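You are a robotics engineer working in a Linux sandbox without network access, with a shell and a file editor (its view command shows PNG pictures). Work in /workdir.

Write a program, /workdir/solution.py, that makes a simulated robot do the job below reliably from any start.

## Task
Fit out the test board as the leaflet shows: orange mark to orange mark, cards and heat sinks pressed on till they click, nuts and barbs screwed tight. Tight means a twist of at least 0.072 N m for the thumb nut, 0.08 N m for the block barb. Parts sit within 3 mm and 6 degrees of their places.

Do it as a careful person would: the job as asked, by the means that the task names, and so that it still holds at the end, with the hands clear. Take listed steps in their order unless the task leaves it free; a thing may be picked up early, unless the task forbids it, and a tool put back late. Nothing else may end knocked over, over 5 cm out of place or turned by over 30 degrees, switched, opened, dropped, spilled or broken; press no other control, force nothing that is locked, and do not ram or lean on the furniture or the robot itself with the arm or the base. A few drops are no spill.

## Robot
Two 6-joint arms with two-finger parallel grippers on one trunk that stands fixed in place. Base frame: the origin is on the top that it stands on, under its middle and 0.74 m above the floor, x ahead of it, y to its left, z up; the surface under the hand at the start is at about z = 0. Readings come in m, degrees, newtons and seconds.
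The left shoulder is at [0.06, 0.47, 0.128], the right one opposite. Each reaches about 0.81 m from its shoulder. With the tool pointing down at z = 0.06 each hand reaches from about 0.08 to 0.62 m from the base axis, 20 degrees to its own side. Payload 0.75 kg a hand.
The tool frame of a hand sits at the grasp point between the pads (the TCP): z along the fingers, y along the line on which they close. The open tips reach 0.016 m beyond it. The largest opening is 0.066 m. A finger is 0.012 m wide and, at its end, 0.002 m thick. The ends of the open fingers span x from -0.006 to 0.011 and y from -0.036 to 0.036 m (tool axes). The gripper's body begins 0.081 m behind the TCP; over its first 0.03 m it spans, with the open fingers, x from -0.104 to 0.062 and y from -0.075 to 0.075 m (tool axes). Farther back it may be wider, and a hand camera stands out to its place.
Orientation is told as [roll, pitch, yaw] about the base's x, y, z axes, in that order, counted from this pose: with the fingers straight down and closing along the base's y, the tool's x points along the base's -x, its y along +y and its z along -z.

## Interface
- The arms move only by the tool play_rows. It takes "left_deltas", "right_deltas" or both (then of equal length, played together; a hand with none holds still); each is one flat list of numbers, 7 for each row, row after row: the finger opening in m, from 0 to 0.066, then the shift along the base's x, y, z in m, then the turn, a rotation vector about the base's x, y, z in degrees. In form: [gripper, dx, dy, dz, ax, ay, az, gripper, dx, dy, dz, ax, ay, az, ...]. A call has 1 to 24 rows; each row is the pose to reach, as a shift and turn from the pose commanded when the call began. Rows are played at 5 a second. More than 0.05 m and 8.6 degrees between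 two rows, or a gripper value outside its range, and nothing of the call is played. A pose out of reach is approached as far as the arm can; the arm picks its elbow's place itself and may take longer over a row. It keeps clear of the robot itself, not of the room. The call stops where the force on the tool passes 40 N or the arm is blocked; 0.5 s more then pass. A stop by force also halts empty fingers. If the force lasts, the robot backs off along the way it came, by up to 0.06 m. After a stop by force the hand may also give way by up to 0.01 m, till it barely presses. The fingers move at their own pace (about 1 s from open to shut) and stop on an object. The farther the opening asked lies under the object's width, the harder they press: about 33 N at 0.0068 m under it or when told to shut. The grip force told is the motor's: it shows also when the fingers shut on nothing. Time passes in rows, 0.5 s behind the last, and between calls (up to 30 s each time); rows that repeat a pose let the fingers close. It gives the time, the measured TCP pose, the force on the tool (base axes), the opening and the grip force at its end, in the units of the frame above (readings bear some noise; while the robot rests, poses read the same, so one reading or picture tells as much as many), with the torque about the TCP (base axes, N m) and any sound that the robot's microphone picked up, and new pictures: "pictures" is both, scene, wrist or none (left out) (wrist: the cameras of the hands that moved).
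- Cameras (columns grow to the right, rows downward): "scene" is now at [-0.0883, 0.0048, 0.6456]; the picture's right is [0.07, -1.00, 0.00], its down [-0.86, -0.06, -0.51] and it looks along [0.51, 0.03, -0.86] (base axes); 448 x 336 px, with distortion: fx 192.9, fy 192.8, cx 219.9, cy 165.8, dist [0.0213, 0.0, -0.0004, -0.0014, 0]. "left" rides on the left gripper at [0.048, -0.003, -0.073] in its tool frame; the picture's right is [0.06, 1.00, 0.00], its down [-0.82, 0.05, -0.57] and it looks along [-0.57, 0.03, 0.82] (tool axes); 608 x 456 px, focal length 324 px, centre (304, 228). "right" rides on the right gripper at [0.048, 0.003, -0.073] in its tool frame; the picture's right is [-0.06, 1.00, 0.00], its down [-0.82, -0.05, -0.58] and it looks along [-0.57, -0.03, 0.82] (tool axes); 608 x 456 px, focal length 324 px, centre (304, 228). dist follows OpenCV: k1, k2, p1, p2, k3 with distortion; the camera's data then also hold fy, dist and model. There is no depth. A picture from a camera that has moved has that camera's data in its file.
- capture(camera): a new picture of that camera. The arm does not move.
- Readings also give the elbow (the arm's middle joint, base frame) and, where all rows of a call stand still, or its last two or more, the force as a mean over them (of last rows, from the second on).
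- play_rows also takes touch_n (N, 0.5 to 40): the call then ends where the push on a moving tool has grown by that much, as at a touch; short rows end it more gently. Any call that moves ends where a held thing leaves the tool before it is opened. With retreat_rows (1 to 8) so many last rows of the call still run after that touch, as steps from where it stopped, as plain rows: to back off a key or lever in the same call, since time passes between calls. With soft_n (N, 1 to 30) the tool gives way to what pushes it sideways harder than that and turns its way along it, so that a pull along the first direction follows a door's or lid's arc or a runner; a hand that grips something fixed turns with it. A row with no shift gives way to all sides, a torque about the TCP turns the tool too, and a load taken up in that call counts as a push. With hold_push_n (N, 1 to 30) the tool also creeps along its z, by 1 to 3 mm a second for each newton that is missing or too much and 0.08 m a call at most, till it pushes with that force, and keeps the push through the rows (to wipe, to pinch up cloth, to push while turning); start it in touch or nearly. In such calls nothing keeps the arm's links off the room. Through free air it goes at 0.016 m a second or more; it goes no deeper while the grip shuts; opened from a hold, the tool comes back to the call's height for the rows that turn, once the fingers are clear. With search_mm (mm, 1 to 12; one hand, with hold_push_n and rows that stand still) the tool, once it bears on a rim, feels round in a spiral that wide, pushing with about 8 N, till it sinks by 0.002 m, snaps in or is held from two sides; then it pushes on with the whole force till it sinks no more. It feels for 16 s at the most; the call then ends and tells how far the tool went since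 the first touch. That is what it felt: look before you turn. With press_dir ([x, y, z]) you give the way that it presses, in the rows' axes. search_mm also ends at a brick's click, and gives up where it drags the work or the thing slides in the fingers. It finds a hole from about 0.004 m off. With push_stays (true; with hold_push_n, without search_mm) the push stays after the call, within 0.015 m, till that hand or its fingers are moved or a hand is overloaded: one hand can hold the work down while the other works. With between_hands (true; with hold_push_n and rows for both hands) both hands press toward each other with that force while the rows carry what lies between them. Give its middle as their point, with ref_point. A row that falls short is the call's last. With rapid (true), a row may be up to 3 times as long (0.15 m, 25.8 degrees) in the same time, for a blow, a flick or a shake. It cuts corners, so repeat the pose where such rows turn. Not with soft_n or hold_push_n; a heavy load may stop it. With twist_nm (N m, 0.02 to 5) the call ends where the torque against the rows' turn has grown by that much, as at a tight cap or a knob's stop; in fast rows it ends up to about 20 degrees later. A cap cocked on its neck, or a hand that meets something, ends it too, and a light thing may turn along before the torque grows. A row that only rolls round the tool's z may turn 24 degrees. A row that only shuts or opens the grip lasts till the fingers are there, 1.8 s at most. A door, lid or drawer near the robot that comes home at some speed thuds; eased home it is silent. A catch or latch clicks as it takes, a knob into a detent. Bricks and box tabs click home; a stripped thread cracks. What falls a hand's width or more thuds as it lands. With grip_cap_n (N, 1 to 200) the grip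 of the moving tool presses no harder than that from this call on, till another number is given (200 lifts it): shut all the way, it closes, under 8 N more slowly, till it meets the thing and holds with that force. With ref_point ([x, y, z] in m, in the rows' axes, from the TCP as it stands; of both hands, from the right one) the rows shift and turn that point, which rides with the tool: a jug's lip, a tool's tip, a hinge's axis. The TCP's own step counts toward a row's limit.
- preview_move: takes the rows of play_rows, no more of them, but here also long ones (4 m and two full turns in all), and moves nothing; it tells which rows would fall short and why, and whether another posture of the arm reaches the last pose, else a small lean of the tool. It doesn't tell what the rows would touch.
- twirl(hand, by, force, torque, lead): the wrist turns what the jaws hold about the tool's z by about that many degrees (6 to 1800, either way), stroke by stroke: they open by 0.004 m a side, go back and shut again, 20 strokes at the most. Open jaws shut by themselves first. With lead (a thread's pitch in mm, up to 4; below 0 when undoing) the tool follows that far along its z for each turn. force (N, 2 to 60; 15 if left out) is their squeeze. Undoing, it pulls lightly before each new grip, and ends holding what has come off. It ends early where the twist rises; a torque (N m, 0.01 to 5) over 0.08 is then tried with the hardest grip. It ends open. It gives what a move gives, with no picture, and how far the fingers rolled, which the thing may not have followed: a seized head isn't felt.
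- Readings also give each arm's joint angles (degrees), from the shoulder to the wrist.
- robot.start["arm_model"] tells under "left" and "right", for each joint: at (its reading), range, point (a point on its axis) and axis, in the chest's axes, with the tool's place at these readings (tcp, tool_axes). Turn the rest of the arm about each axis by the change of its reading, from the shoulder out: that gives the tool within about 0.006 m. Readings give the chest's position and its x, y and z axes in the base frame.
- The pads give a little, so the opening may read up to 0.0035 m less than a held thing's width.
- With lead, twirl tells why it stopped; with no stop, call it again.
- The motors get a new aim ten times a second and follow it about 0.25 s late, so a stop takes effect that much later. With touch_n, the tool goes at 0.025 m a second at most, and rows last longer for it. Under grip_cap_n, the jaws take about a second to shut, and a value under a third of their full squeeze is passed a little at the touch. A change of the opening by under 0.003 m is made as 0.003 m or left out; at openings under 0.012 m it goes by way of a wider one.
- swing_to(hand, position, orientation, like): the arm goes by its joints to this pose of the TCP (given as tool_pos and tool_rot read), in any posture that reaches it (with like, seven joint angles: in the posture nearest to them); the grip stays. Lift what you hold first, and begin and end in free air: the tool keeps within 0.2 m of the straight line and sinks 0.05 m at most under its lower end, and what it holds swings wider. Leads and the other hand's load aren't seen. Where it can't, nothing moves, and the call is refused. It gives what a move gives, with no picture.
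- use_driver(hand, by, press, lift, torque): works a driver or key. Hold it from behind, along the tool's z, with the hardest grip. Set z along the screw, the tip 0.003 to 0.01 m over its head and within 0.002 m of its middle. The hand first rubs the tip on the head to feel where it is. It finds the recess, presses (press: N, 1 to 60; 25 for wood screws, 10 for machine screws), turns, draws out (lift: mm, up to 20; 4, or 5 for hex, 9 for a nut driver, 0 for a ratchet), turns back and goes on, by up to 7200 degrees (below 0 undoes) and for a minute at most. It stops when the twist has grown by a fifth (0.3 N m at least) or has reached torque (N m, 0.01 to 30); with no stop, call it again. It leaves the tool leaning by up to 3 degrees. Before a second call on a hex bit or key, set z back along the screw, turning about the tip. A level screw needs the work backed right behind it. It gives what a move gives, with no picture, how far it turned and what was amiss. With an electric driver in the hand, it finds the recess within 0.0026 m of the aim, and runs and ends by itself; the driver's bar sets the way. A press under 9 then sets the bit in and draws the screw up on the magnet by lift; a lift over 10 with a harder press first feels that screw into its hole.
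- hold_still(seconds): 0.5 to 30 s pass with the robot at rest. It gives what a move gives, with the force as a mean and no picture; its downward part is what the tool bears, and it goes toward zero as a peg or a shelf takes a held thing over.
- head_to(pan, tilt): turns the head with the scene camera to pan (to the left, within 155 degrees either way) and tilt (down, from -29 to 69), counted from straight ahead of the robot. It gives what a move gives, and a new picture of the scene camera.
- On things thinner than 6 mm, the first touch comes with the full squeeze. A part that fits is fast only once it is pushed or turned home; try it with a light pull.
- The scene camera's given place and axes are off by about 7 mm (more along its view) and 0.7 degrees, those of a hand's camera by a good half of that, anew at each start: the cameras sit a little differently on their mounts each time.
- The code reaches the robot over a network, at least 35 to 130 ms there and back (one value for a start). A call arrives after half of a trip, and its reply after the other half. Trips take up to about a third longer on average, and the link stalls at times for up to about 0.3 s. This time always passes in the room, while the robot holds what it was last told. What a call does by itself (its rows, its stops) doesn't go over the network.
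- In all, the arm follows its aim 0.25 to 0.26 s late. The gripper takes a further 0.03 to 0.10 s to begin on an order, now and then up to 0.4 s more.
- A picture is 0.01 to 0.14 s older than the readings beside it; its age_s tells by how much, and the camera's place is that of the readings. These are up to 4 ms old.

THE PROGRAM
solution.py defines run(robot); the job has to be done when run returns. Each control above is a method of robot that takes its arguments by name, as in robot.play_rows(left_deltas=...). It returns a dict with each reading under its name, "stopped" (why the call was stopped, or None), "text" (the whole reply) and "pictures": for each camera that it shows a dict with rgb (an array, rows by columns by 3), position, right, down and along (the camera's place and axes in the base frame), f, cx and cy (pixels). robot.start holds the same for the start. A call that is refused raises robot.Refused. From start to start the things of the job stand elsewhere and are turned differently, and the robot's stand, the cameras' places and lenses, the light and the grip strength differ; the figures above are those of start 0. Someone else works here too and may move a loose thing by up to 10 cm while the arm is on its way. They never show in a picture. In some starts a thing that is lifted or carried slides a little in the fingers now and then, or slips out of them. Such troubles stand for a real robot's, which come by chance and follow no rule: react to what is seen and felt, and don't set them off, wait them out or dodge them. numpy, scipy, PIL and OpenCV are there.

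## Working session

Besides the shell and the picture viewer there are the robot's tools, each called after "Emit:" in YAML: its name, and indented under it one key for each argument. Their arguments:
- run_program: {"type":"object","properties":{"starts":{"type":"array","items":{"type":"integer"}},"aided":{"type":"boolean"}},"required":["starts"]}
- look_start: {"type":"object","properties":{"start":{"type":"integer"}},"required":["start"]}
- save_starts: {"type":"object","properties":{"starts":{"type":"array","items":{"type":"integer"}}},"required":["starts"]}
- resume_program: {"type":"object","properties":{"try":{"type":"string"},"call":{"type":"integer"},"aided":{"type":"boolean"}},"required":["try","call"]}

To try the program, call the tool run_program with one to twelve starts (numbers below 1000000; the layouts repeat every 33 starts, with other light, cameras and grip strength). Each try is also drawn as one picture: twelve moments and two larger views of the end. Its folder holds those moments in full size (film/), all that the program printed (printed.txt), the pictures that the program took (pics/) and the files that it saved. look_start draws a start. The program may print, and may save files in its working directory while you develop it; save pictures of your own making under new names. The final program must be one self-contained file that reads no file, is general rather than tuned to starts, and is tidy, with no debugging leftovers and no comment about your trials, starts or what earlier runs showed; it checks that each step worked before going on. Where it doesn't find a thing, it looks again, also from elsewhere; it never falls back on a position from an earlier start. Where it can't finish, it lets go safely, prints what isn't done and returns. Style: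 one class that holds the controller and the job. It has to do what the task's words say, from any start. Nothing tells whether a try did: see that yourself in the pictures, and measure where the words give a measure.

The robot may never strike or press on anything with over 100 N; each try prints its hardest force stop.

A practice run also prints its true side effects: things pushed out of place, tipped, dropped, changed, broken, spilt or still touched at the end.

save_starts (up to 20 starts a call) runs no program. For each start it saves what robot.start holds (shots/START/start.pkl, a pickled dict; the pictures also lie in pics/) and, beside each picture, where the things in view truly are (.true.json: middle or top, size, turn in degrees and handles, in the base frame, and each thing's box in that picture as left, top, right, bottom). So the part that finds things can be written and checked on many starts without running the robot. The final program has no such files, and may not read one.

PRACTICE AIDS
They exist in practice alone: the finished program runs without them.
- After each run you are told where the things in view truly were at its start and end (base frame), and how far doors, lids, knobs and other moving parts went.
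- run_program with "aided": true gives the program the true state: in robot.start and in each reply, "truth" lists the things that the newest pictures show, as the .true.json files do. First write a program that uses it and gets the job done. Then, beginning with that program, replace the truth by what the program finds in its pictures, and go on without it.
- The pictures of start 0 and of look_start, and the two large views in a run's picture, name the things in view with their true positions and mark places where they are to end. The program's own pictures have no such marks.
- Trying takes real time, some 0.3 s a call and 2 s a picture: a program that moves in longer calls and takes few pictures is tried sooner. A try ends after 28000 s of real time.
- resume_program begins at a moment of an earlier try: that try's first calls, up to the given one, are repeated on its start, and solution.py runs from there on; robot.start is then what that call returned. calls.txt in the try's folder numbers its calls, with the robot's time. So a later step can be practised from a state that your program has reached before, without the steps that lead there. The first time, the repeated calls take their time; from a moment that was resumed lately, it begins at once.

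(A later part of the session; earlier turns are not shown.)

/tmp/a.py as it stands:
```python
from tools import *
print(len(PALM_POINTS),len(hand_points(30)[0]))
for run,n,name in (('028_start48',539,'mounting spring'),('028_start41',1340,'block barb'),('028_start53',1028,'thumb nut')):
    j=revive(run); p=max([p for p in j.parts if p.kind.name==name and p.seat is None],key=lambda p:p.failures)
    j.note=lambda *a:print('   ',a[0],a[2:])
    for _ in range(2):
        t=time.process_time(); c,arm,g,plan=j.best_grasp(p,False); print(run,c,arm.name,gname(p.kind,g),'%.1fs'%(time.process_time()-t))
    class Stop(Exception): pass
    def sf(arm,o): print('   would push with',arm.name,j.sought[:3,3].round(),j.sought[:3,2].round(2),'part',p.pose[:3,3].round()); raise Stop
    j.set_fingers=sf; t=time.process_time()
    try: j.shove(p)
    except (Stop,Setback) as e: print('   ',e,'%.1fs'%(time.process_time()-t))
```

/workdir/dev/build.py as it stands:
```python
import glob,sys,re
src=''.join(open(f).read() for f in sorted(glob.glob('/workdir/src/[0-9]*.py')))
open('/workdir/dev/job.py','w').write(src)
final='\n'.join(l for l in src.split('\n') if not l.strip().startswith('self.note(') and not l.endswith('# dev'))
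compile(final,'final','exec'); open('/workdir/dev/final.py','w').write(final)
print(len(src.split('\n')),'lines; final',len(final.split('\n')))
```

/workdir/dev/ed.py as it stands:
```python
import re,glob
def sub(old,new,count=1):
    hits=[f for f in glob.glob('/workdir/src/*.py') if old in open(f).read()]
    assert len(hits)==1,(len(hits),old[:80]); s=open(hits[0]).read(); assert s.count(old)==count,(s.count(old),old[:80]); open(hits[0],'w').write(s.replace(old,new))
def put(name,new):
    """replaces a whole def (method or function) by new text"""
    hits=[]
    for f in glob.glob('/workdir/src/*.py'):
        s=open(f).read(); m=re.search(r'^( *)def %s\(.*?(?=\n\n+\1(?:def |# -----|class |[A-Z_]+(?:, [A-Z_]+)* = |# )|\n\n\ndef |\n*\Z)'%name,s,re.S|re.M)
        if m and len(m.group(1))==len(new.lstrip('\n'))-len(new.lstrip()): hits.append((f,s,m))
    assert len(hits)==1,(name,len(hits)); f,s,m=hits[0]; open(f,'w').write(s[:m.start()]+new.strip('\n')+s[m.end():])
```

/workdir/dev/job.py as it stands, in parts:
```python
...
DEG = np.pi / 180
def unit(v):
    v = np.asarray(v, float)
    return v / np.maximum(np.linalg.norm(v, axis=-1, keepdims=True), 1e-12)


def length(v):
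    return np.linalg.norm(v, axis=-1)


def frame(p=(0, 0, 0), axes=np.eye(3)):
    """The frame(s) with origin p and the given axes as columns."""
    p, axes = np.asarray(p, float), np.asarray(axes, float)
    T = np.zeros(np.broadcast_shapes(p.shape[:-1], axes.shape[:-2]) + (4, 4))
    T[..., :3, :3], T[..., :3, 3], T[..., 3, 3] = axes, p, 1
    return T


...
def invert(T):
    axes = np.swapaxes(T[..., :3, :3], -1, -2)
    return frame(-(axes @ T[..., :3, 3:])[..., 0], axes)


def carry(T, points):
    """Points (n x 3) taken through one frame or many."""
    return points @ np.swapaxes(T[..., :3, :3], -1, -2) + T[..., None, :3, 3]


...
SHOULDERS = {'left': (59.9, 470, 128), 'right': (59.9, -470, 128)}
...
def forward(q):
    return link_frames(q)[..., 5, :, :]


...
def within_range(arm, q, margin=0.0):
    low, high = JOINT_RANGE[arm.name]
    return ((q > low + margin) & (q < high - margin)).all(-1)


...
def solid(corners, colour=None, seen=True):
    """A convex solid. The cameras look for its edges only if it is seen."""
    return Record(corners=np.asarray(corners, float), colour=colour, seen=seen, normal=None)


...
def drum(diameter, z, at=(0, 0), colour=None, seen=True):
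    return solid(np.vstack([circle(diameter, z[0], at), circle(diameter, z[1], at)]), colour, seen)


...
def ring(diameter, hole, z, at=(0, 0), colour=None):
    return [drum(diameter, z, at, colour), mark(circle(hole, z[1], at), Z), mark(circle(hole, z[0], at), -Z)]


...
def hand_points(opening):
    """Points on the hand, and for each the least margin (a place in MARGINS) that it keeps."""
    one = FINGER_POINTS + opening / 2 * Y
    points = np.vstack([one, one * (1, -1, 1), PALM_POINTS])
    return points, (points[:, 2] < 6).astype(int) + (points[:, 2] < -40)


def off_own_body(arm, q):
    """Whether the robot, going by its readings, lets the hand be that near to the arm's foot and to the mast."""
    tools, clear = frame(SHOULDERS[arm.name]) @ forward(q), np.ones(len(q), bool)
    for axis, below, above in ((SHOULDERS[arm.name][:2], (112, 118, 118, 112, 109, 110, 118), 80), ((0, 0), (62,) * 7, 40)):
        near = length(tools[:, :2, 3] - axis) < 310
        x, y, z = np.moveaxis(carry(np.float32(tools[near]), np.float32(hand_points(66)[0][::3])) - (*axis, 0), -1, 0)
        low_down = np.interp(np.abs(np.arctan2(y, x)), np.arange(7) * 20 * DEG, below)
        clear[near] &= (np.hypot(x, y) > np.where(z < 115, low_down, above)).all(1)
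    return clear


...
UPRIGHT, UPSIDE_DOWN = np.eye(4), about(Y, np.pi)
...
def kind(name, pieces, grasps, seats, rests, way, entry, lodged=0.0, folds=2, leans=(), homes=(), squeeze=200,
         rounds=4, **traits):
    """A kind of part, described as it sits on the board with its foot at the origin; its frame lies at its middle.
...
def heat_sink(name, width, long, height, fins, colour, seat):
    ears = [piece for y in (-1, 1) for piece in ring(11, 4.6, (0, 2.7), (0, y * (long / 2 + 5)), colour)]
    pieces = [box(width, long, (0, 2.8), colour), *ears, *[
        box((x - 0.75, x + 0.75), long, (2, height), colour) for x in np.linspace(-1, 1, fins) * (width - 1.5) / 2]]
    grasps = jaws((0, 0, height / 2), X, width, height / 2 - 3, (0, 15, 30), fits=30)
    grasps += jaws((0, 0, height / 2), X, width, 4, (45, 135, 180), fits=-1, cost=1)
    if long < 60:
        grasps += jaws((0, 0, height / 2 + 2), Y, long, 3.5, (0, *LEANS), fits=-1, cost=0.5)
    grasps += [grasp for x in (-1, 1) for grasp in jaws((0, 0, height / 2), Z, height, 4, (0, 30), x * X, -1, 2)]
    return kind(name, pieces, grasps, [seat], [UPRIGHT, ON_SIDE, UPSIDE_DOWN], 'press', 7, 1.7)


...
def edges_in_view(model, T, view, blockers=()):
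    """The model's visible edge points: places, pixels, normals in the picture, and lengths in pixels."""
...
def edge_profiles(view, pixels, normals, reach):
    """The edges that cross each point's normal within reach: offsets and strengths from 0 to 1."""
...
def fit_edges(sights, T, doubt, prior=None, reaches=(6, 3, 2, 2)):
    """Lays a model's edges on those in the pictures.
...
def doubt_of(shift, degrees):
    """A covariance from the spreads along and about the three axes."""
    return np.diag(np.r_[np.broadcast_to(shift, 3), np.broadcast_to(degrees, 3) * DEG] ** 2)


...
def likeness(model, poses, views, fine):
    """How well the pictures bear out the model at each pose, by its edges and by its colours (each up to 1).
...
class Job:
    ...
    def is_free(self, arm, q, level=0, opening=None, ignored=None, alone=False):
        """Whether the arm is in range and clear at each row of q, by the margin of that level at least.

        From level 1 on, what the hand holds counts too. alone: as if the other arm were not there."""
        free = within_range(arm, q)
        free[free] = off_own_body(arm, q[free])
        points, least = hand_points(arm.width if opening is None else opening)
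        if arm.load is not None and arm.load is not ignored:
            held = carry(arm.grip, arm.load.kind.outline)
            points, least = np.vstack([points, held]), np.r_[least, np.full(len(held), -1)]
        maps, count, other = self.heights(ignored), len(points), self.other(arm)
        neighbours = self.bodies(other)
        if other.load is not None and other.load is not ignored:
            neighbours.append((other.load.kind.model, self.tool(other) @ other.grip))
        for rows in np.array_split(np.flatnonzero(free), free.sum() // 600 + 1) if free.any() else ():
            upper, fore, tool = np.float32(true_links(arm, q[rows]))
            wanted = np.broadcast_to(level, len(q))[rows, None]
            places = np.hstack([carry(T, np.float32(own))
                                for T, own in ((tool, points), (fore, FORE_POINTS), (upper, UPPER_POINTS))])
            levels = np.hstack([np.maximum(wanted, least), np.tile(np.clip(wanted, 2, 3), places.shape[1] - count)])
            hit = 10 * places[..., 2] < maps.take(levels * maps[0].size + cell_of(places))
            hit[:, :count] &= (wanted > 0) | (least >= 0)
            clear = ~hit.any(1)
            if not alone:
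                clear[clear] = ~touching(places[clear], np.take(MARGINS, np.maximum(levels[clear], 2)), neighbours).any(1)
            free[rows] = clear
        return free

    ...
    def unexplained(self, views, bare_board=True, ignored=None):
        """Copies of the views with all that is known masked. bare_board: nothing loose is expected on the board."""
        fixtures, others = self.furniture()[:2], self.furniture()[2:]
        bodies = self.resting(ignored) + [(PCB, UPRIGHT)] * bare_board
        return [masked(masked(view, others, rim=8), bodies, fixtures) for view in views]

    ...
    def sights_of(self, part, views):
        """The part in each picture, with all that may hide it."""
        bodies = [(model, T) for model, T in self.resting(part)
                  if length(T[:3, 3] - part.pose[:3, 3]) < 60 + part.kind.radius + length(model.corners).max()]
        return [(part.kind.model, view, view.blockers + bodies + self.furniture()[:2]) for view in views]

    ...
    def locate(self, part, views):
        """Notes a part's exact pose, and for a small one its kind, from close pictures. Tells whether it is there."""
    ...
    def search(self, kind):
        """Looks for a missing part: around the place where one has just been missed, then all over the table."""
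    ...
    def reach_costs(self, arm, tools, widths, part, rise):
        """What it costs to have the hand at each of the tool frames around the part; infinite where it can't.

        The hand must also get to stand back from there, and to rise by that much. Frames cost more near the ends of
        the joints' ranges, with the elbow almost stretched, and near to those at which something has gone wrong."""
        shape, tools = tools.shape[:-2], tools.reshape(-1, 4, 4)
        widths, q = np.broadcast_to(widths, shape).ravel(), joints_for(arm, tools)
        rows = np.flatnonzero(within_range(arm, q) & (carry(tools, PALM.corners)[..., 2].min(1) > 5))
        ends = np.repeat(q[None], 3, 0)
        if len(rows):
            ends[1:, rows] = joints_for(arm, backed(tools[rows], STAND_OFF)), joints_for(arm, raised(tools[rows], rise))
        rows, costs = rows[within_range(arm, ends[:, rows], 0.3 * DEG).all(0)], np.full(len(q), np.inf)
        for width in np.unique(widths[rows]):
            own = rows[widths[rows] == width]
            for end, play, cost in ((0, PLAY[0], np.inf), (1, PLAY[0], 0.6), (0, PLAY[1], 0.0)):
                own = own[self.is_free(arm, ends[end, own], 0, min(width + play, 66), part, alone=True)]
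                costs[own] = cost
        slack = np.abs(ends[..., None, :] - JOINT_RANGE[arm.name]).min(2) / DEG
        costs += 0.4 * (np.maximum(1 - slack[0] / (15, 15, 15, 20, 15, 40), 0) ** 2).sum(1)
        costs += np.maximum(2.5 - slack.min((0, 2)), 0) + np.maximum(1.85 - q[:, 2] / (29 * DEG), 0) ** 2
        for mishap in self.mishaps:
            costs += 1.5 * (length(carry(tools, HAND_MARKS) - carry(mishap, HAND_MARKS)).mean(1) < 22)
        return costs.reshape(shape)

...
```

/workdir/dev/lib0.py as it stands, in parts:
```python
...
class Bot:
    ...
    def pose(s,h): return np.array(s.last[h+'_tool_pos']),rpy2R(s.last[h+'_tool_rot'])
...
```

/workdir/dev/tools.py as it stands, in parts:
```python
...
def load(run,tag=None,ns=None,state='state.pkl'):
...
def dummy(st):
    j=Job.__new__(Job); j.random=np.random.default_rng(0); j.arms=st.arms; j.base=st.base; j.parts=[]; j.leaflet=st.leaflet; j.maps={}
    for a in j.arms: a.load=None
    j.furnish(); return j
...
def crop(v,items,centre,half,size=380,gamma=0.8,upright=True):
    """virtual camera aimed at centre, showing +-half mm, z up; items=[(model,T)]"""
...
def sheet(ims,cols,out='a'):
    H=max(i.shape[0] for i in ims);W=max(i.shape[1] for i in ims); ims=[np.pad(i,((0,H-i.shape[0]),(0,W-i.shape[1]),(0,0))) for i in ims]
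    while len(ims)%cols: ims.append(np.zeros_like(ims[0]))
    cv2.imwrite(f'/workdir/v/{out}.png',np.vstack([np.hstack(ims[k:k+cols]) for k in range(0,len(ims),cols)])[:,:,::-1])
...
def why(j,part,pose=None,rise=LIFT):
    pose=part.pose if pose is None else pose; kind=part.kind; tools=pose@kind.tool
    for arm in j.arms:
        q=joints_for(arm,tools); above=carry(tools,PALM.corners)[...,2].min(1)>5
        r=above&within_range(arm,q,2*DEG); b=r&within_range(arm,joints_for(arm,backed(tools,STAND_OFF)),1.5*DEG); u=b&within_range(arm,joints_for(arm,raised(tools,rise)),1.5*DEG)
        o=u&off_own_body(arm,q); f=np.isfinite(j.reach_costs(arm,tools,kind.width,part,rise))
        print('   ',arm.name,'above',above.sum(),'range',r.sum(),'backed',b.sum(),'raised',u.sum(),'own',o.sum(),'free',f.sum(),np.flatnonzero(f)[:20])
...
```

```bash
cd /workdir/dev; cat > /tmp/x.py <<'E'
from ed import *
put('off_own_body','''def off_own_body(arm, q):
    """About how much nearer to the arm's foot or to the mast the robot, going by its readings, would let the hand get."""
    tools, room = frame(SHOULDERS[arm.name]) @ forward(q), np.full(len(q), 99.0)
    for axis, radii, least in ((SHOULDERS[arm.name][:2], (108, 116, 118, 112, 102, 114, 118), 76), ((0, 0), (58,) * 7, 36)):
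        near = length(tools[:, :2, 3] - axis) < 310
        x, y, z = np.moveaxis(carry(np.float32(tools[near]), np.float32(hand_points(66)[0][::3])) - (*axis, 0), -1, 0)
        limit = np.interp(np.abs(np.arctan2(y, x)), np.arange(7) * 20 * DEG, radii) - np.maximum(np.abs(z - 66) - 31, 0)
        room[near] = np.minimum(room[near], (np.hypot(x, y) - np.maximum(limit, least)).min(1))
    return room
''')
sub("""        free = within_range(arm, q)
        free[free] = off_own_body(arm, q[free])
""","""        free, level = within_range(arm, q), np.broadcast_to(level, len(q))
        free[free] = off_own_body(arm, q[free]) > np.minimum(4 * level[free] - 3, 5)
""")
sub("wanted = np.broadcast_to(level, len(q))[rows, None]","wanted = level[rows, None]")
sub("""        slack = np.abs(ends[..., None, :]""","""        costs[rows] += 0.3 * np.maximum(5 - off_own_body(arm, q[rows]), 0)
        slack = np.abs(ends[..., None, :]""")
sub("""Frames cost more near the ends of
        the joints' ranges, with the elbow almost stretched, and near to those at which something has gone wrong.""","""Frames cost more near the robot itself
        and the ends of the joints' ranges, with the elbow almost stretched, and where something has gone wrong.""")
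E
PYTHONPATH=. python3 /tmp/x.py; python3 build.py; sed -i 's/o=u&off_own_body(arm,q)/o=u\&(off_own_body(arm,q)>-3)/' tools.py; ./py /tmp/a.py 2>&1 | head -5;  ./py lay.py | grep -E "^(2|3|7|9|15|17|20|27|28|29|30|31) "
```

```text
2563 lines; final 2540
244 436
028_start48 5.032635957632637 right 448 0.7s
028_start48 5.016854510645669 right 448 0.8s
    shove (inf, 0, np.int64(0))
    no grasp gets the mounting spring fitted 0.0s
2 [-303. -125.] square [ 60 333] 7.2 ; barb(lying) [470 -63] 12.6 *
3 [-253.  -25.] spring(lying) [ 339 -122] 12.2 ; narrow(lying) [ 78 125] 13.7 *; long [ 37 264] 10.2 *; barb(lying) [  41 -126] 24.8 *; barb(lying) [65 70] 15.8 *
7 [-253.  -25.] spring [  25 -341] 7.8 ; long [ 36 261] 8.4 *
9 [-253.   25.] narrow(lying) [ 70 312] 26.4 *; barb(lying) [ 260 -315] 11.3 
15 [-303.  -25.] narrow(lying) [196 416] 14.9 *; barb(lying) [  27 -102] 11.2 *
17 [-303.  -25.] narrow(lying) [189 384] 12.6 *
20 [-303.  -25.] narrow(lying) [221 440] 21.1 *; long [ 96 309] 9.7 *; barb(lying) [ 86 -71] 12.2 ; barb(lying) [ 404 -170] 10.4 
27 [-253.   25.] narrow(lying) [ 87 339] 9.9 *; barb(lying) [ 238 -171] 10.7 ; barb(lying) [ 134 -252] 11.2 
28 [-253.   25.] spring(lying) [ 331 -176] 10.3 ; long [504 225] inf ; barb(lying) [ 392 -197] 10.9 
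29 [-253.  -75.] narrow(lying) [ 38 121] 25.2 *; barb(lying) [  86 -151] 9.4 *; barb(lying) [ 88 -93] 18.7 *
30 [-253.   25.] barb(lying) [ 111 -293] 11.1 ; barb(lying) [  12 -290] 14.8 *
31 [-253.   25.] spring(lying) [146 -68] 14.2 *; spring(lying) [ 245 -173] 10.9 ; narrow(lying) [ 24 343] 26.4 *; square [ 31 273] 8.6 *; barb(lying) [  84 -294] 9.9 *; barb(lying) [ 438 -156] 11.2 
```

```bash
cd /workdir/dev; cat e12.py; cat e2.py; cat ../src/35_fit.py
```

```text
"""benchmark of locate on small parts: real and false candidates"""
from tools import *
import re,multiprocessing as mp
def events():
    E=[]
    for d in sorted(glob.glob('/workdir/runs/'+os.environ.get('R','02[2-7]')+'_*')):
        if not os.path.exists(d+'/out.txt'): continue
        for line in open(d+'/out.txt'):
            m=re.match(r'\s*(\d+) (examined|not found|doubtful).*?(mounting spring|thumb nut|block barb) at \[(.*?)\]',line)
            if m:
                e=(os.path.basename(d),int(m.group(1)),m.group(3),np.array(m.group(4).split(),float))
                if sum(o[0]==e[0] and length(o[3]-e[3])<6 for o in E)<3: E.append(e)
    return E
def one(e):
    run,n,name,p=e
    try: V,st=load(run,ns=range(n-6,n+1))
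    except Exception: return None
    V=V[-2:]
    if not V or V[-1].n!=n: return None
    j=dummy(st); j.parts=[Record(kind=KIND[k],pose=T,seat=s) for k,T,s in V[-1].parts]; R=np.random.default_rng(n)
    near=[q for q in j.parts if length(q.pose[:2,3]-p[:2])<9 and q.seat is None and not q.kind.folds]
    part=near[0] if near else Record(kind=KIND[name],seat=None)
    part.pose=frame(p+np.r_[R.normal(0,3,2),0])
    t=time.process_time(); ok=j.locate(part,V); t=time.process_time()-t
    c=[(np.array(x['centre'])*1000+st.shift,x) for x in V[-1].truth if x['name'] in('mounting spring','thumb nut','block barb')]
    c=[(a,x) for a,x in c if length(a[:2]-p[:2])<14 and not any(q.seat is not None and length(q.pose[:3,3]-a)<5 for q in j.parts)]
    f=max(part.fits,key=lambda f:f.value); second=sorted(f.value for f in part.fits)[-2]
    if not hasattr(f,'seen'): return None
    real=bool(c); a,x=min(c,key=lambda c:length(c[0]-f.seen[:3,3])) if c else (None,None)
    tilt=np.degrees(np.arccos(np.clip(f.pose[2,2],-1,1)))
    right=real and f.kind.name==x['name'] and length(a-f.pose[:3,3])<2.5 and min(abs(tilt-x['tilt']),abs(180-tilt-x['tilt']) if x['name']=='mounting spring' else 99)<10
    return dict(run=run,n=n,p=p,ok=ok,real=real,right=right,value=f.value,second=second,share=f.share,t=t,kind=f.kind.name,seen=f.seen,true=x and (x['name'],a,x['tilt']),nv=len(V),tilt=tilt,extra=getattr(f,'extra',None))
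if __name__=='__main__':
    E=events()
    if os.environ.get('HARD'):
        old=pickle.load(open('/tmp/e12_0.pk','rb')); keep={(r['run'],r['n']) for r in old if r['real'] and (not r['right'] or r['value']<0.8) or not r['real'] and r['value']>0.57}; E=[e for e in E if e[:2] in keep]
    with mp.Pool(2) as P: R=[r for r in P.map(one,E,4) if r]
    pickle.dump(R,open('/tmp/e12_1.pk','wb'))
    good=np.array([r['value'] for r in R if r['right']]); false=np.array([r['value'] for r in R if not r['real']])
    print('right',len(good),np.percentile(good,[0,2,5,10,50]),'false',len(false),np.percentile(false,[50,90,95,98,100]),'wrong',sum(r['real'] and not r['right'] for r in R),'cpu %.1f'%np.mean([r['t'] for r in R]))
    ims=[]
    for r in R:
        if r['real'] and not(r['right'] and r['ok']) or not r['real'] and r['ok']:
            print(r['run'],r['n'],'ok' if r['ok'] else '--','real' if r['real'] else 'FALSE',r['kind'],'%.2f %.2f %.2f'%(r['value'],r['second'],r['share']),r['seen'][:3,3].round(1),'tilt %.0f'%r['tilt'],r['true'],r['nv'],r['extra'])
            V,st=load(r['run'],ns=range(r['n']-6,r['n']+1)); ims+=[crop(v,[(KIND[r['kind']].model,r['seen'])],r['p'],28,200,0.9) for v in V[-2:]]
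    if ims: sheet(ims[:40],8)
"""benchmark of locate on logged examine events"""
import sys,re; sys.path.insert(0,'/workdir/dev')
from tools import *
only=os.environ.get('K',''); ims=[]; nbad=0; N=0
for run in sys.argv[1:]:
    for line in open(f'/workdir/runs/{run}/out.txt'):
        m=re.match(r'\s*(\d+) (examined|not found).*?(processor|long heat sink|square heat sink|narrow heat sink|water block|mounting spring|thumb nut|block barb|memory stick|graphics card) at \[(.*?)\]',line)
        if not m or only not in m.group(3): continue
        n=int(m.group(1)); p=np.array(m.group(4).split(),float); V,st=load(run,ns=range(n-4,n+1)); V=V[-2:]; j=dummy(st)
        j.parts=[Record(kind=KIND[k],pose=T,seat=s) for k,T,s in V[-1].parts]; part=min([q for q in j.parts if q.kind.name==m.group(3)],key=lambda q:length(q.pose[:3,3]-p))
        t=time.process_time(); ok=j.locate(part,V); t=time.process_time()-t
        c=[(np.array(x['centre'])*1000+st.shift,x) for v in V for x in v.truth if x['name']==m.group(3)]; N+=1
        c,x=min(c,key=lambda c:length(c[0]-p)) if c else (p*np.nan,{})
        tilt=np.degrees(np.arccos(part.pose[2,2])); bad=not ok or length(c-part.pose[:3,3])>1.6 or abs(tilt-x.get('tilt',tilt))>3.5 and part.kind.name!='graphics card'
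        nbad+=bad
        if bad or only: print(run,n,m.group(3),ok,'share %.2f'%getattr(part,'share',0),'err',part.pose[:3,3]-c,'tilt %.0f'%tilt,x.get('tilt'),'%.1fs'%t); ims+=[crop(v,[(part.kind.model,part.pose)],p,part.kind.radius+15,260) for v in V]
print(nbad,'bad of',N)
if ims: sheet(ims[:24],6)


# ------------------------------------------------------------------------------------ fitting models to pictures

def tone_of(view):
    """The picture, slightly smoothed. Also notes its grain."""
    if not hasattr(view, 'tone'):
        view.tone = cv2.GaussianBlur(view.rgb, (0, 0), 0.7)
        steps = np.diff(view.tone[:160:2, ::4].astype(float), axis=0)
        view.grain = float(np.mean(np.sort(length(steps), None)[:steps.size // 5])) / 2 + 0.1
    return view.tone


def edge_strength(view, slope, brightness):
    """From 0 to 1: how sure a slope of the tone is an edge, in shade as in light."""
    slope = np.maximum(slope - 0.7 * view.grain, 0)
    return slope / (slope + 1.5 * view.grain + 0.015 * (brightness + 25))


def unhidden(view, points, blockers):
    pixels, depth = project(view, points)
    clear = (depth > 20) & ((pixels > 3) & (pixels < np.array(view.rgb.shape[1::-1]) - 4)).all(1)
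    for model, T in blockers:
        back = invert(T)
        clear[clear] = ~hidden_by(model, (back @ view.pose)[:3, 3], carry(back, points[clear]))
    return clear


def edges_in_view(model, T, view, blockers=()):
    """The model's visible edge points: places, pixels, normals in the picture, and lengths in pixels."""
    edges = model.edges
    sight = unit((invert(T) @ view.pose)[:3, 3] - edges[:, :3])
    left, right = (sight * edges[:, 6:9]).sum(1), (sight * edges[:, 9:12]).sum(1)
    edges = edges[np.where(edges[:, 12] > 0, left * right < 0, np.maximum(left, right) > 0.12)]
    edges = edges[unhidden(view, carry(T, edges[:, :3]), [(model, T), *blockers])]
    points = carry(T, edges[:, :3])
    pixels = project(view, points)[0]
    along = project(view, points + (edges[:, 3:6] * edges[:, 13:]) @ T[:3, :3].T)[0] - pixels
    return points, pixels, unit(along)[:, ::-1] * (1, -1), length(along)


def edge_profiles(view, pixels, normals, reach):
    """The edges that cross each point's normal within reach: offsets and strengths from 0 to 1."""
    offsets = np.arange(-reach - 2, reach + 3, dtype=float)
    spots = (pixels[:, None, None] + offsets[:, None, None] * normals[:, None, None]
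             + np.array([-1.0, 0, 1])[:, None] * (normals[:, ::-1] * (1, -1))[:, None, None]).astype(np.float32)
    tone = cv2.remap(tone_of(view), spots.reshape(len(pixels), -1, 2), None, cv2.INTER_LINEAR,
                     borderMode=cv2.BORDER_REPLICATE).reshape(len(pixels), -1, 3, 3).astype(np.float32)
    across = length((tone[:, 2:] - tone[:, :-2]).mean(2)) / 2
    sideways = length(tone[:, 1:-1, 2] - tone[:, 1:-1, 0])[:, 1:-1] / 2
    before, here, after = across[:, :-2], across[:, 1:-1], across[:, 2:]
    peak = (here > before) & (here >= after)
    fine = np.where(peak, (after - before) / np.maximum(4 * here - 2 * before - 2 * after, 1e-9), 0)
    return offsets[2:-2] + fine, peak * edge_strength(view, here - 0.8 * sideways, tone[:, 2:-2, 1, 1])


def fit_edges(sights, T, doubt, prior=None, reaches=(6, 3, 2, 2)):
    """Lays a model's edges on those in the pictures.

    sights: (model, view, blockers) for each picture; doubt: the covariance of the prior frame.
    Gives the frame, its covariance and the share of the edges that the pictures bear out."""
    prior, stiffness = T if prior is None else prior, np.linalg.inv(doubt)
    normal, share = stiffness, 0.0
    for reach in reaches:
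        rows = []
        for model, view, blockers in sights:
            points, pixels, normals, sizes = edges_in_view(model, T, view, blockers)
            if len(points):
                slopes = np.einsum('na,nai->ni', normals, pixel_slopes(view, points, T[:3, 3]))
                rows.append((slopes, sizes, *edge_profiles(view, pixels, normals, reach)))
        if not rows:
            return T, doubt, 0.0
        slopes, sizes, offsets, strengths = (np.concatenate(column) for column in zip(*rows))
        step, pull, each = np.zeros(6), gap(prior, T), np.arange(len(slopes))
        for width in np.geomspace(0.55 * reach, 0.6, 5):
            misses = offsets - (slopes @ step)[:, None]
            votes = strengths * np.exp(-0.5 * (misses / width) ** 2)
            best = votes.argmax(1)
            weight = votes[each, best] * strengths[each, best] * sizes / 8 / 0.4 ** 2
            normal = stiffness + slopes.T @ (weight[:, None] * slopes)
            step = np.linalg.solve(normal, stiffness @ pull + slopes.T @ (weight * offsets[each, best]))
        T, share = nudged(T, step), sizes @ votes[each, best] / sizes.sum()
    return T, np.linalg.inv(normal), share


def doubt_of(shift, degrees):
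    """A covariance from the spreads along and about the three axes."""
    return np.diag(np.r_[np.broadcast_to(shift, 3), np.broadcast_to(degrees, 3) * DEG] ** 2)


def doubt_along(ray, depth, sideways, degrees):
    """A covariance with one spread along a ray and another across it."""
    doubt = doubt_of(sideways, degrees)
    doubt[:3, :3] += (depth ** 2 - sideways ** 2) * np.outer(unit(ray), unit(ray))
    return doubt
```

```bash
cd /workdir/dev; cat > e16.py <<'E'
"""benchmark of locate on logged examine events of large parts, in parallel"""
import sys,re,multiprocessing as mp
from tools import *
only=os.environ.get('K','sink|processor|block$')
def events():
    E=[]
    for d in sorted(glob.glob('/workdir/runs/'+os.environ.get('R','02[6-9]')+'_*')):
        run=os.path.basename(d)
        for line in open(d+'/out.txt'):
            m=re.match(r'\s*(\d+) (examined|not found).*?(processor|long heat sink|square heat sink|narrow heat sink|water block|memory stick|graphics card) at \[(.*?)\]',line)
            if m and re.search(only,m.group(3)): E.append((run,int(m.group(1)),m.group(3),np.array(m.group(4).split(),float)))
    return E
def one(e):
    run,n,name,p=e; V,st=load(run,ns=range(n-6,n+1)); V=V[-2:]
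    if not V: return None
    j=dummy(st); j.parts=[Record(kind=KIND[k],pose=T,seat=s,failures=0) for k,T,s in V[-1].parts]; part=min([q for q in j.parts if q.kind.name==name],key=lambda q:length(q.pose[:3,3]-p))
    t=time.process_time(); ok=j.locate(part,V); t=time.process_time()-t
    c=[(np.array(x['centre'])*1000+st.shift,x) for v in V for x in v.truth if x['name']==name]
    c,x=min(c,key=lambda c:length(c[0]-p)) if c else (p*np.nan,{})
    if not length(c-p)<15: return dict(run=run,n=n,name=name,ok=ok,real=False,bad=ok,pose=part.pose,err=c*0,tilt=0,x={},t=t,p=p,value=part.fits[0].value,share=part.fits[0].share)
    tilt=np.degrees(np.arccos(part.pose[2,2])); bad=not ok or length(c-part.pose[:3,3])>1.6 or abs(tilt-x.get('tilt',tilt))>3.5 and name!='graphics card'
    return dict(run=run,n=n,name=name,ok=ok,real=True,bad=bad,pose=part.pose,err=part.pose[:3,3]-c,tilt=tilt,x=x,t=t,p=p,value=part.fits[0].value,share=part.fits[0].share)
if __name__=='__main__':
    with mp.Pool(2) as P: R=[r for r in P.map(one,events(),2) if r]
    old={(r['run'],r['n']):r for r in pickle.load(open('/tmp/e16.pk','rb'))} if os.path.exists('/tmp/e16.pk') else {}
    ims=[]
    for r in R:
        o=old.get((r['run'],r['n'])); flip=o and (o['pose'][:3,2]@r['pose'][:3,2]<0.8 or r['name']=='processor' and o['pose'][:3,0]@r['pose'][:3,0]<0.8)
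        if r['bad'] or flip:
            print(r['run'],r['n'],r['name'],'FLIP' if flip else '',r['ok'],r['real'],'%.2f %.2f'%(r['value'],r['share']),r['err'],'tilt %.0f'%r['tilt'],r['x'].get('tilt'),r['x'].get('yaw'))
            V,st=load(r['run'],ns=range(r['n']-6,r['n']+1)); k=KIND[r['name']]; ims+=[crop(v,[(k.model,r['pose'])],r['p'],k.radius+12,260) for v in V[-2:]]
    print(sum(r['bad'] for r in R),'bad of',len(R),'cpu %.1f'%np.mean([r['t'] for r in R]))
    if not old or os.environ.get('SAVE'): pickle.dump(R,open('/tmp/e16.pk','wb'))
    if ims: sheet(ims[:30],6)
E
rm -f /tmp/e16.pk; time ./py e16.py; grep -n "narrow" ../runs/028_start46/out.txt | cut -c1-230
```

```text
027_start5 154 long heat sink  True True 1.19 0.67 [-1.07 -0.68 -3.22] tilt 0 0 -60.0
027_start5 194 long heat sink  True True 1.15 0.64 [-1.84 -0.14 -4.3 ] tilt 1 0 -60.0
027_start6 463 narrow heat sink  True True 1.17 0.69 [2.03 0.31 2.28] tilt 0 0 3.0
3 bad of 314 cpu 2.5
92:===== narrow heat sink t 375.5
94: 238 examined 0.53 [0.0 0.0 0.6 | 0.0 0.0 0.0] 24.40 left narrow heat sink at [  0.1 397.9   7. ] up [-1.    0.   -0.01] true [  0. 398.   7.] yaw -81.0 tilt 90 1.07
95:     take narrow heat sink left IMPROVISED skew 1 span 22 lean 18 w 20 fits False
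105: 260 examined 0.54 [0.0 0.0 -0.1 | 0.0 0.0 0.0] 24.35 left narrow heat sink at [-220.   270.4    7. ] up [ 1.  0. -0.] true [-220.  271.    7.] yaw -3.0 tilt 90 1.06
106:     take narrow heat sink left IMPROVISED skew 0 span 22 lean 27 w 20 fits False
116: 282 examined 0.55 [0.0 0.0 -0.6 | 0.0 0.0 0.0] 5.17 left narrow heat sink at [-43.5 376.8   7. ] up [-1. -0. -0.] true [-43. 377.   7.] yaw -89.0 tilt 90 1.08
117:     take narrow heat sink left 38 lean 45 w 48 fits False
120:Setback: the fingers do not get around the narrow heat sink.
121: 295 examined 0.46 [0.0 0.0 0.6 | 0.0 0.0 0.0] 28.57 left narrow heat sink at [-46.9 376.9   7. ] up [ 1.  0. -0.] true [-47. 377.   7.] yaw -88.0 tilt 90 0.92
122:     take narrow heat sink left IMPROVISED skew 0 span 22 lean 15 w 20 fits False
132: 317 examined 0.56 [0.0 0.0 0.4 | 0.0 0.0 0.0] 12.39 left narrow heat sink at [246.6 294.7   7. ] up [ 1. -0. -0.] true [247. 295.   7.] yaw -42.0 tilt 90 1.12
133:     take narrow heat sink left IMPROVISED skew 0 span 22 lean 31 w 20 fits False
143: 339 examined 0.61 [0.0 0.0 -0.0 | 0.0 0.0 0.0] 5.36 left narrow heat sink at [ 47.1 382.    7. ] up [-1. -0.  0.] true [ 47. 382.   7.] yaw 145.0 tilt 90 1.16
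144:     take narrow heat sink left 39 lean 45 w 48 fits False
154: 361 examined 0.76 [0.0 0.0 -0.5 | 0.0 0.0 0.0] 0.20 left narrow heat sink at [ 36.9 411.1  10. ] up [-0.  0.  1.] true [ 37. 411.  10.] yaw -74.0 tilt 0 1.30
155:     take narrow heat sink left 0 lean 0 w 14 fits True
180: 403 verified [-0.3 -0.2 1.8 | 0.0 0.6 0.3] 0.64 proud 1.85 narrow heat sink at [-68.3  -0.2  28.3] up [-0.01  0.    1.  ] true [-68.   0.  28.] yaw -90.0 tilt 0 
191: 424 verified [-0.1 -0.1 0.3 | -0.2 0.4 0.1] 0.69 proud 0.47 narrow heat sink at [-68.1  -0.1  26.8] up [-0.01 -0.    1.  ] true [-68.   0.  27.] yaw -90.0 tilt 0 
real	6m50.542s
user	13m27.092s
sys	0m2.383s
```

```bash
cd /workdir/dev; cat > /tmp/b.py <<'E'
from tools import *
ims=[]
for run,n,name in (('028_start46',282,'narrow heat sink'),('027_start5',154,'long heat sink')):
    V,st=load(run,ns=range(n-6,n+1)); V=V[-2:]
    j=dummy(st); j.parts=[Record(kind=KIND[k],pose=T,seat=s,failures=0) for k,T,s in V[-1].parts]; part=[q for q in j.parts if q.kind.name==name][0]; p=part.pose[:3,3].copy()
    old=part.pose; j.locate(part,V); kind=part.kind; print(old[:3,2].round(1),part.pose[:3,2].round(1),part.fits[0].value)
    rest=j.unexplained(V,False,part); sights=j.sights_of(part,V)
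    for tw in [UPRIGHT,*kind.twins]:
        F=[fit_edges(sights,frame(d*(part.seen@tw)[:3,2])@part.seen@tw,doubt_of((2,2,0.5),(0.15,0.15,8))) for d in (-4,-2,0,2,4)]
        s,_,sh=max(F,key=lambda f:f[2]); print(s[:3,2].round(1),s[:3,3].round(1),'%.2f'%sh,np.round(likeness(kind.model,s[None],rest,1),2).ravel())
    ims+=[crop(v,[(kind.model,part.pose)],p,kind.radius+12,330) for v in V]+[crop(v,[],p,kind.radius+12,330) for v in V]
sheet(ims,4)
E
./py /tmp/b.py
```

```text
[-1. -0.  0.] [ 1.  0. -0.] 1.070011434186275
[ 1.  0. -0.] [-43.5 376.7   6.4] 0.54 [0.53 0.91]
[-1. -0. -0.] [-43.4 376.7   6.3] 0.52 [0.51 0.91]
[-1. -0. -0.] [-43.4 376.7   6.3] 0.52 [0.57 0.89]
[ 1.  0. -0.] [-43.5 376.7   6.4] 0.54 [0.51 0.85]
[0. 0. 1.] [0. 0. 1.] 1.1897604682665273
[0. 0. 1.] [-229.1  150.3    3.7] 0.67 [0.57 0.89]
[-0. -0. -1.] [-228.7  150.5    5. ] 0.38 [0.19 0.86]
[-0. -0. -1.] [-228.6  150.5    5.4] 0.37 [0.2 0.8]
[0. 0. 1.] [-229.1  150.3    3.6] 0.67 [0.55 0.89]
```

View /workdir/v/a.png

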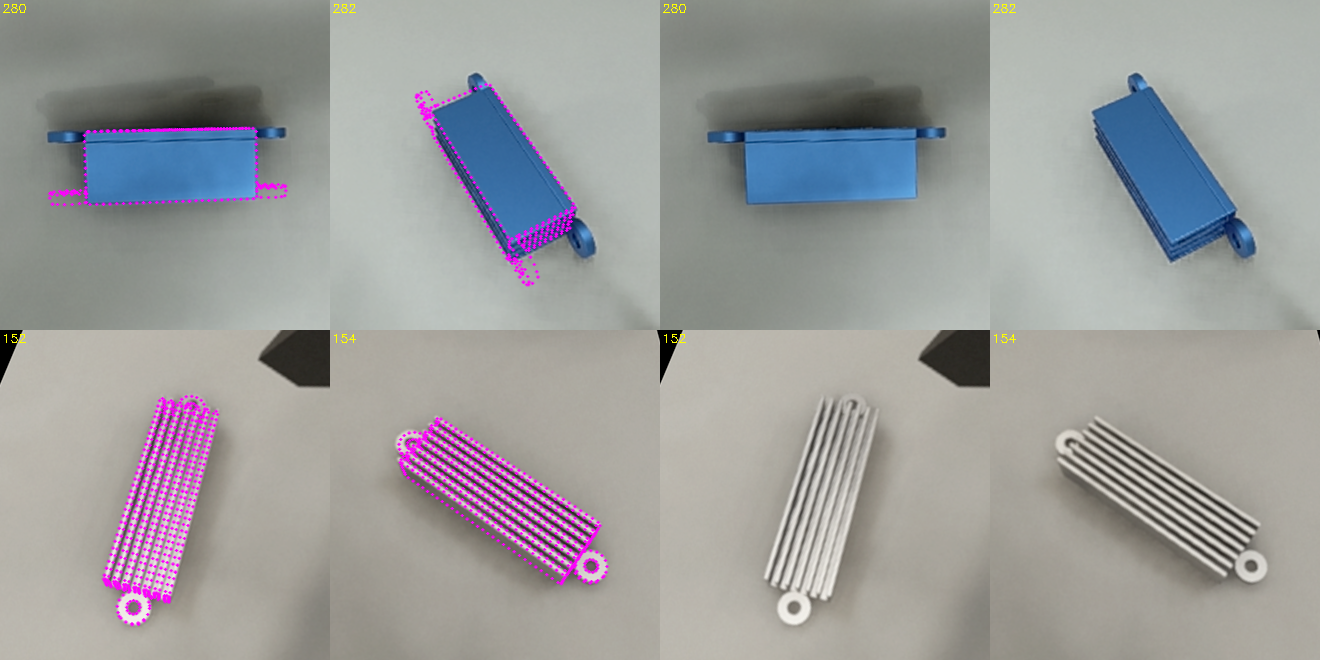

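```bash
cd /workdir/dev; cat > /tmp/b.py <<'E'
from tools import *
ims=[]
run,n,name='028_start46',282,'narrow heat sink'
V,st=load(run,ns=range(n-6,n+1)); V=V[-2:]
j=dummy(st); j.parts=[Record(kind=KIND[k],pose=T,seat=s,failures=0) for k,T,s in V[-1].parts]; part=[q for q in j.parts if q.kind.name==name][0]; p=part.pose[:3,3].copy()
j.locate(part,V); kind=part.kind; sights=j.sights_of(part,V)
for tw in [UPRIGHT,kind.twins[1]]:
    s=max([fit_edges(sights,frame(d*(part.seen@tw)[:3,2])@part.seen@tw,doubt_of((2,2,0.5),(0.15,0.15,8))) for d in (-2,0,2)],key=lambda f:f[2])[0]
    for v in V:
        P,px,nn,sz=edges_in_view(kind.model,s,v); o,stg=edge_profiles(v,px,nn,2); vote=(stg*np.exp(-0.5*(o/0.6)**2)).max(1); L=carry(invert(s),P); ear=np.abs(L[:,1])>24.3
        print('ears %.0f %.2f  rest %.0f %.2f'%(sz[ear].sum(),sz[ear]@vote[ear]/sz[ear].sum(),sz[~ear].sum(),sz[~ear]@vote[~ear]/sz[~ear].sum()))
        ims.append(crop(v,[(kind.model,s)],p,kind.radius+5,620))
sheet(ims[2:],2)
E
./py /tmp/b.py; sed -n 1,110p ../src/15_solids.py
```

```text
ears 92 0.05  rest 595 0.81
ears 175 0.08  rest 621 0.48
ears 96 0.59  rest 297 0.67
ears 150 0.54  rest 1152 0.47


# ------------------------------------------------------------------------------------ solids

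COLOURS = (None, 'grey', 'dark', 'blue', 'green', 'gold', 'orange', 'red')


def solid(corners, colour=None, seen=True):
    """A convex solid. The cameras look for its edges only if it is seen."""
    return Record(corners=np.asarray(corners, float), colour=colour, seen=seen, normal=None)


def span(size):
    return (-size / 2, size / 2) if np.isscalar(size) else size


def box(x, y, z, colour=None, seen=True):
    """Each side is a range, or a length about zero."""
    return solid(grid(span(x), span(y), span(z)), colour, seen)


def circle(diameter, z, at=(0, 0)):
    angles = np.linspace(0, 2 * np.pi, 12 if diameter < 8 else 16 if diameter < 15 else 24, endpoint=False)
    radius = diameter / (1 + np.cos(angles[1] / 2))
    return np.c_[at[0] + radius * np.cos(angles), at[1] + radius * np.sin(angles), np.full(len(angles), z)]


def drum(diameter, z, at=(0, 0), colour=None, seen=True):
    return solid(np.vstack([circle(diameter, z[0], at), circle(diameter, z[1], at)]), colour, seen)


def mark(corners, normal, colour=None):
    """A flat outline on a surface: a print, or the mouth of a hole."""
    return Record(corners=np.asarray(corners, float), colour=colour, seen=True, normal=np.asarray(normal, float))


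def patch(x, y, z, normal=Z, colour=None):
    (x0, x1), (y0, y1) = span(x), span(y)
    return mark([(x0, y0, z), (x1, y0, z), (x1, y1, z), (x0, y1, z)], normal, colour)


def ring(diameter, hole, z, at=(0, 0), colour=None):
    return [drum(diameter, z, at, colour), mark(circle(hole, z[1], at), Z), mark(circle(hole, z[0], at), -Z)]


def rounded_box(x, y, z, radius, colour=None):
    middles = grid(span(x - 2 * radius), span(y - 2 * radius))
    return solid(np.vstack([circle(2 * radius, height, at) for at in middles for height in z]), colour)


def placed(T, pieces):
    return [Record(corners=carry(T, piece.corners), colour=piece.colour, seen=piece.seen,
                   normal=None if piece.normal is None else T[:3, :3] @ piece.normal) for piece in pieces]


def hull_of(piece):
    """The planes, the edges (two ends, two normals) and the triangles (corners, normal) of a piece."""
    corners = piece.corners
    if piece.normal is not None:
        sides = [(a, b, piece.normal, piece.normal) for a, b in zip(corners, np.roll(corners, 1, 0))]
        return np.zeros((0, 4)), sides, [(a, b, corners.mean(0), normal) for a, b, normal, _ in sides]
    hull = ConvexHull(corners)
    normals, edges = hull.equations[:, :3], []
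    for i, (triangle, neighbours) in enumerate(zip(hull.simplices, hull.neighbors)):
        edges += [(*corners[np.delete(triangle, k)], normals[i], normals[j])
                  for k, j in enumerate(neighbours) if j > i and normals[i] @ normals[j] < 0.9999]
    faces = [(*corners[triangle], normal) for triangle, normal in zip(hull.simplices, normals)]
    return np.unique(hull.equations.round(5), axis=0), edges, faces


def build(pieces, step=2.0):
    """A model: its solids' planes, points along its edges, and points on its faces with their colours."""
    planes, edges, skin, random = [], [], [], np.random.default_rng(0)
    for piece in pieces:
        own, sides, faces = hull_of(piece)
        planes += [own] if len(own) else []
        for a, b, left, right in sides if piece.seen else ():
            count = max(1, round(length(b - a) / step))
            rounded = piece.normal is None and left @ right > 0.8
            edges += [np.r_[a + (b - a) * (k + 0.5) / count, unit(b - a), left, right, rounded, length(b - a) / count]
                      for k in range(count)]
        for a, b, c, normal in faces:
            share = random.dirichlet((1, 1, 1), int(length(np.cross(b - a, c - a)) / 2 / step ** 2 + random.random()))
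            skin += [np.r_[point, normal, COLOURS.index(piece.colour)] for point in share @ [a, b, c]]
    model = Record(pieces=pieces, planes=np.vstack(planes), firsts=np.cumsum([0] + [len(own) for own in planes])[:-1],
                   corners=np.vstack([piece.corners for piece in pieces if piece.normal is None]))
    edges, skin = np.reshape(edges, (-1, 14)), np.reshape(skin, (-1, 7))
    left, right = 0.2 * edges[:, 6:9], 0.2 * edges[:, 9:12]
    sharp = length(left - right)[:, None] > 0.2
    model.edges = edges[np.all([distance_to(model, edges[:, :3] + beside) > 0 for beside in (
        left + right, left + right - 2 * sharp * right, left + right - 2 * sharp * left)], 0)]
    model.skin = skin[distance_to(model, skin[:, :3] + 0.2 * skin[:, 3:6]) > 0]
    return model


def distance_to(model, points):
    """About how far the points lie outside the model; below zero, inside."""
    heights = points @ model.planes[:, :3].T + model.planes[:, 3]
    return np.maximum.reduceat(heights, model.firsts, axis=-1).min(-1)


def hidden_by(model, eye, points):
    """Which points the model hides from the eye (all in the model's frame)."""
    at_eye = model.planes[:, :3] @ eye + model.planes[:, 3] + 0.1
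    at_point = points @ model.planes[:, :3].T + model.planes[:, 3] + 0.1
    crossing = at_eye / np.where(np.abs(at_eye - at_point) < 1e-9, -1e-9, at_eye - at_point)
    entering = at_eye > at_point + 1e-9
    enter = np.maximum.reduceat(np.where(entering, crossing, 0), model.firsts, axis=1)
    leave = np.minimum.reduceat(np.where(entering, 1, crossing), model.firsts, axis=1)
    return (enter < leave).any(1)
```

View /workdir/v/a.png

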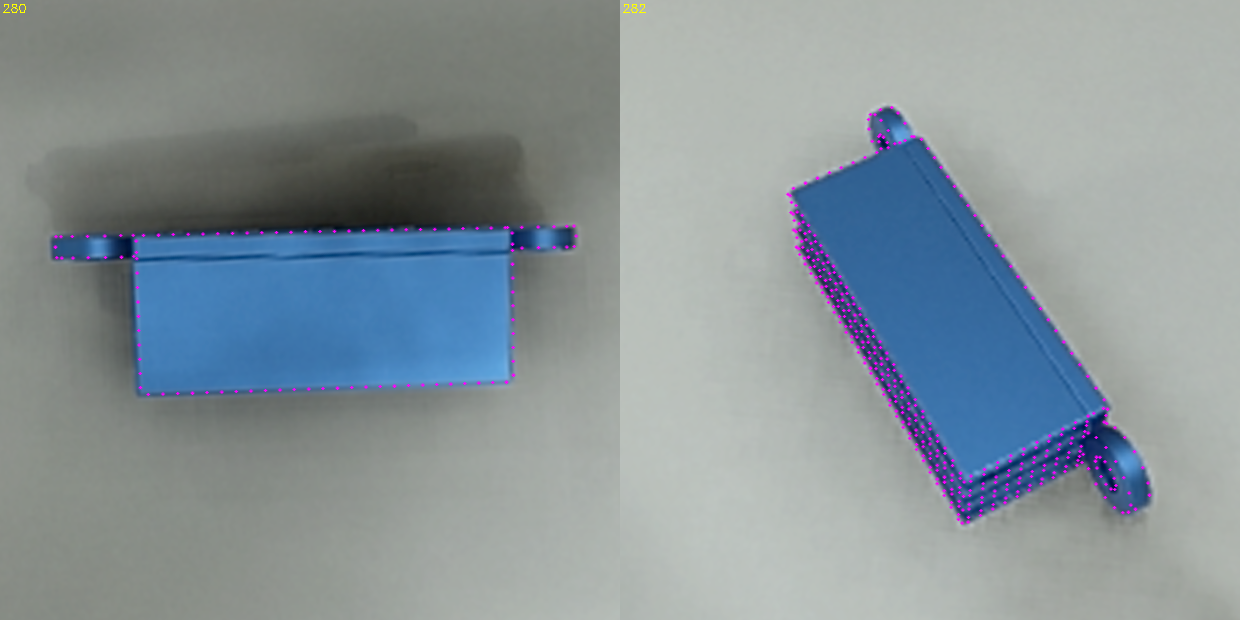

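```bash
cd /workdir/dev; cat > /tmp/x.py <<'E'
from ed import *
sub('''    """A convex solid. The cameras look for its edges only if it is seen."""''','''    """A convex solid. seen: how much its edges count in a picture."""''')
sub("""unit(b - a), left, right, rounded, length(b - a) / count]
                      for k in range(count)]""","""unit(b - a), left, right, rounded,
                            piece.seen * length(b - a) / count] for k in range(count)]""")
sub("""def ring(diameter, hole, z, at=(0, 0), colour=None):
    return [drum(diameter, z, at, colour), mark""","""def ring(diameter, hole, z, at=(0, 0), colour=None, seen=True):
    return [drum(diameter, z, at, colour, seen), mark""")
sub("(0, y * (long / 2 + 5)), colour)]","(0, y * (long / 2 + 5)), colour, 3)]")
E
PYTHONPATH=. python3 /tmp/x.py; python3 build.py; time K='narrow|long' R='028' ./py e16.py
```

```text
2563 lines; final 2540
028_start36 348 narrow heat sink FLIP True True 1.04 0.54 [-0.59  0.28  0.03] tilt 90 90 -176.0
028_start38 217 long heat sink  True True 1.15 0.67 [-0.39 -1.2  -3.87] tilt 0 0 154.0
028_start46 282 narrow heat sink FLIP True True 1.08 0.54 [-0.39 -0.41 -0.  ] tilt 90 90 -89.0
1 bad of 69 cpu 2.0
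real	1m14.692s
user	2m25.722s
sys	0m0.421s
```

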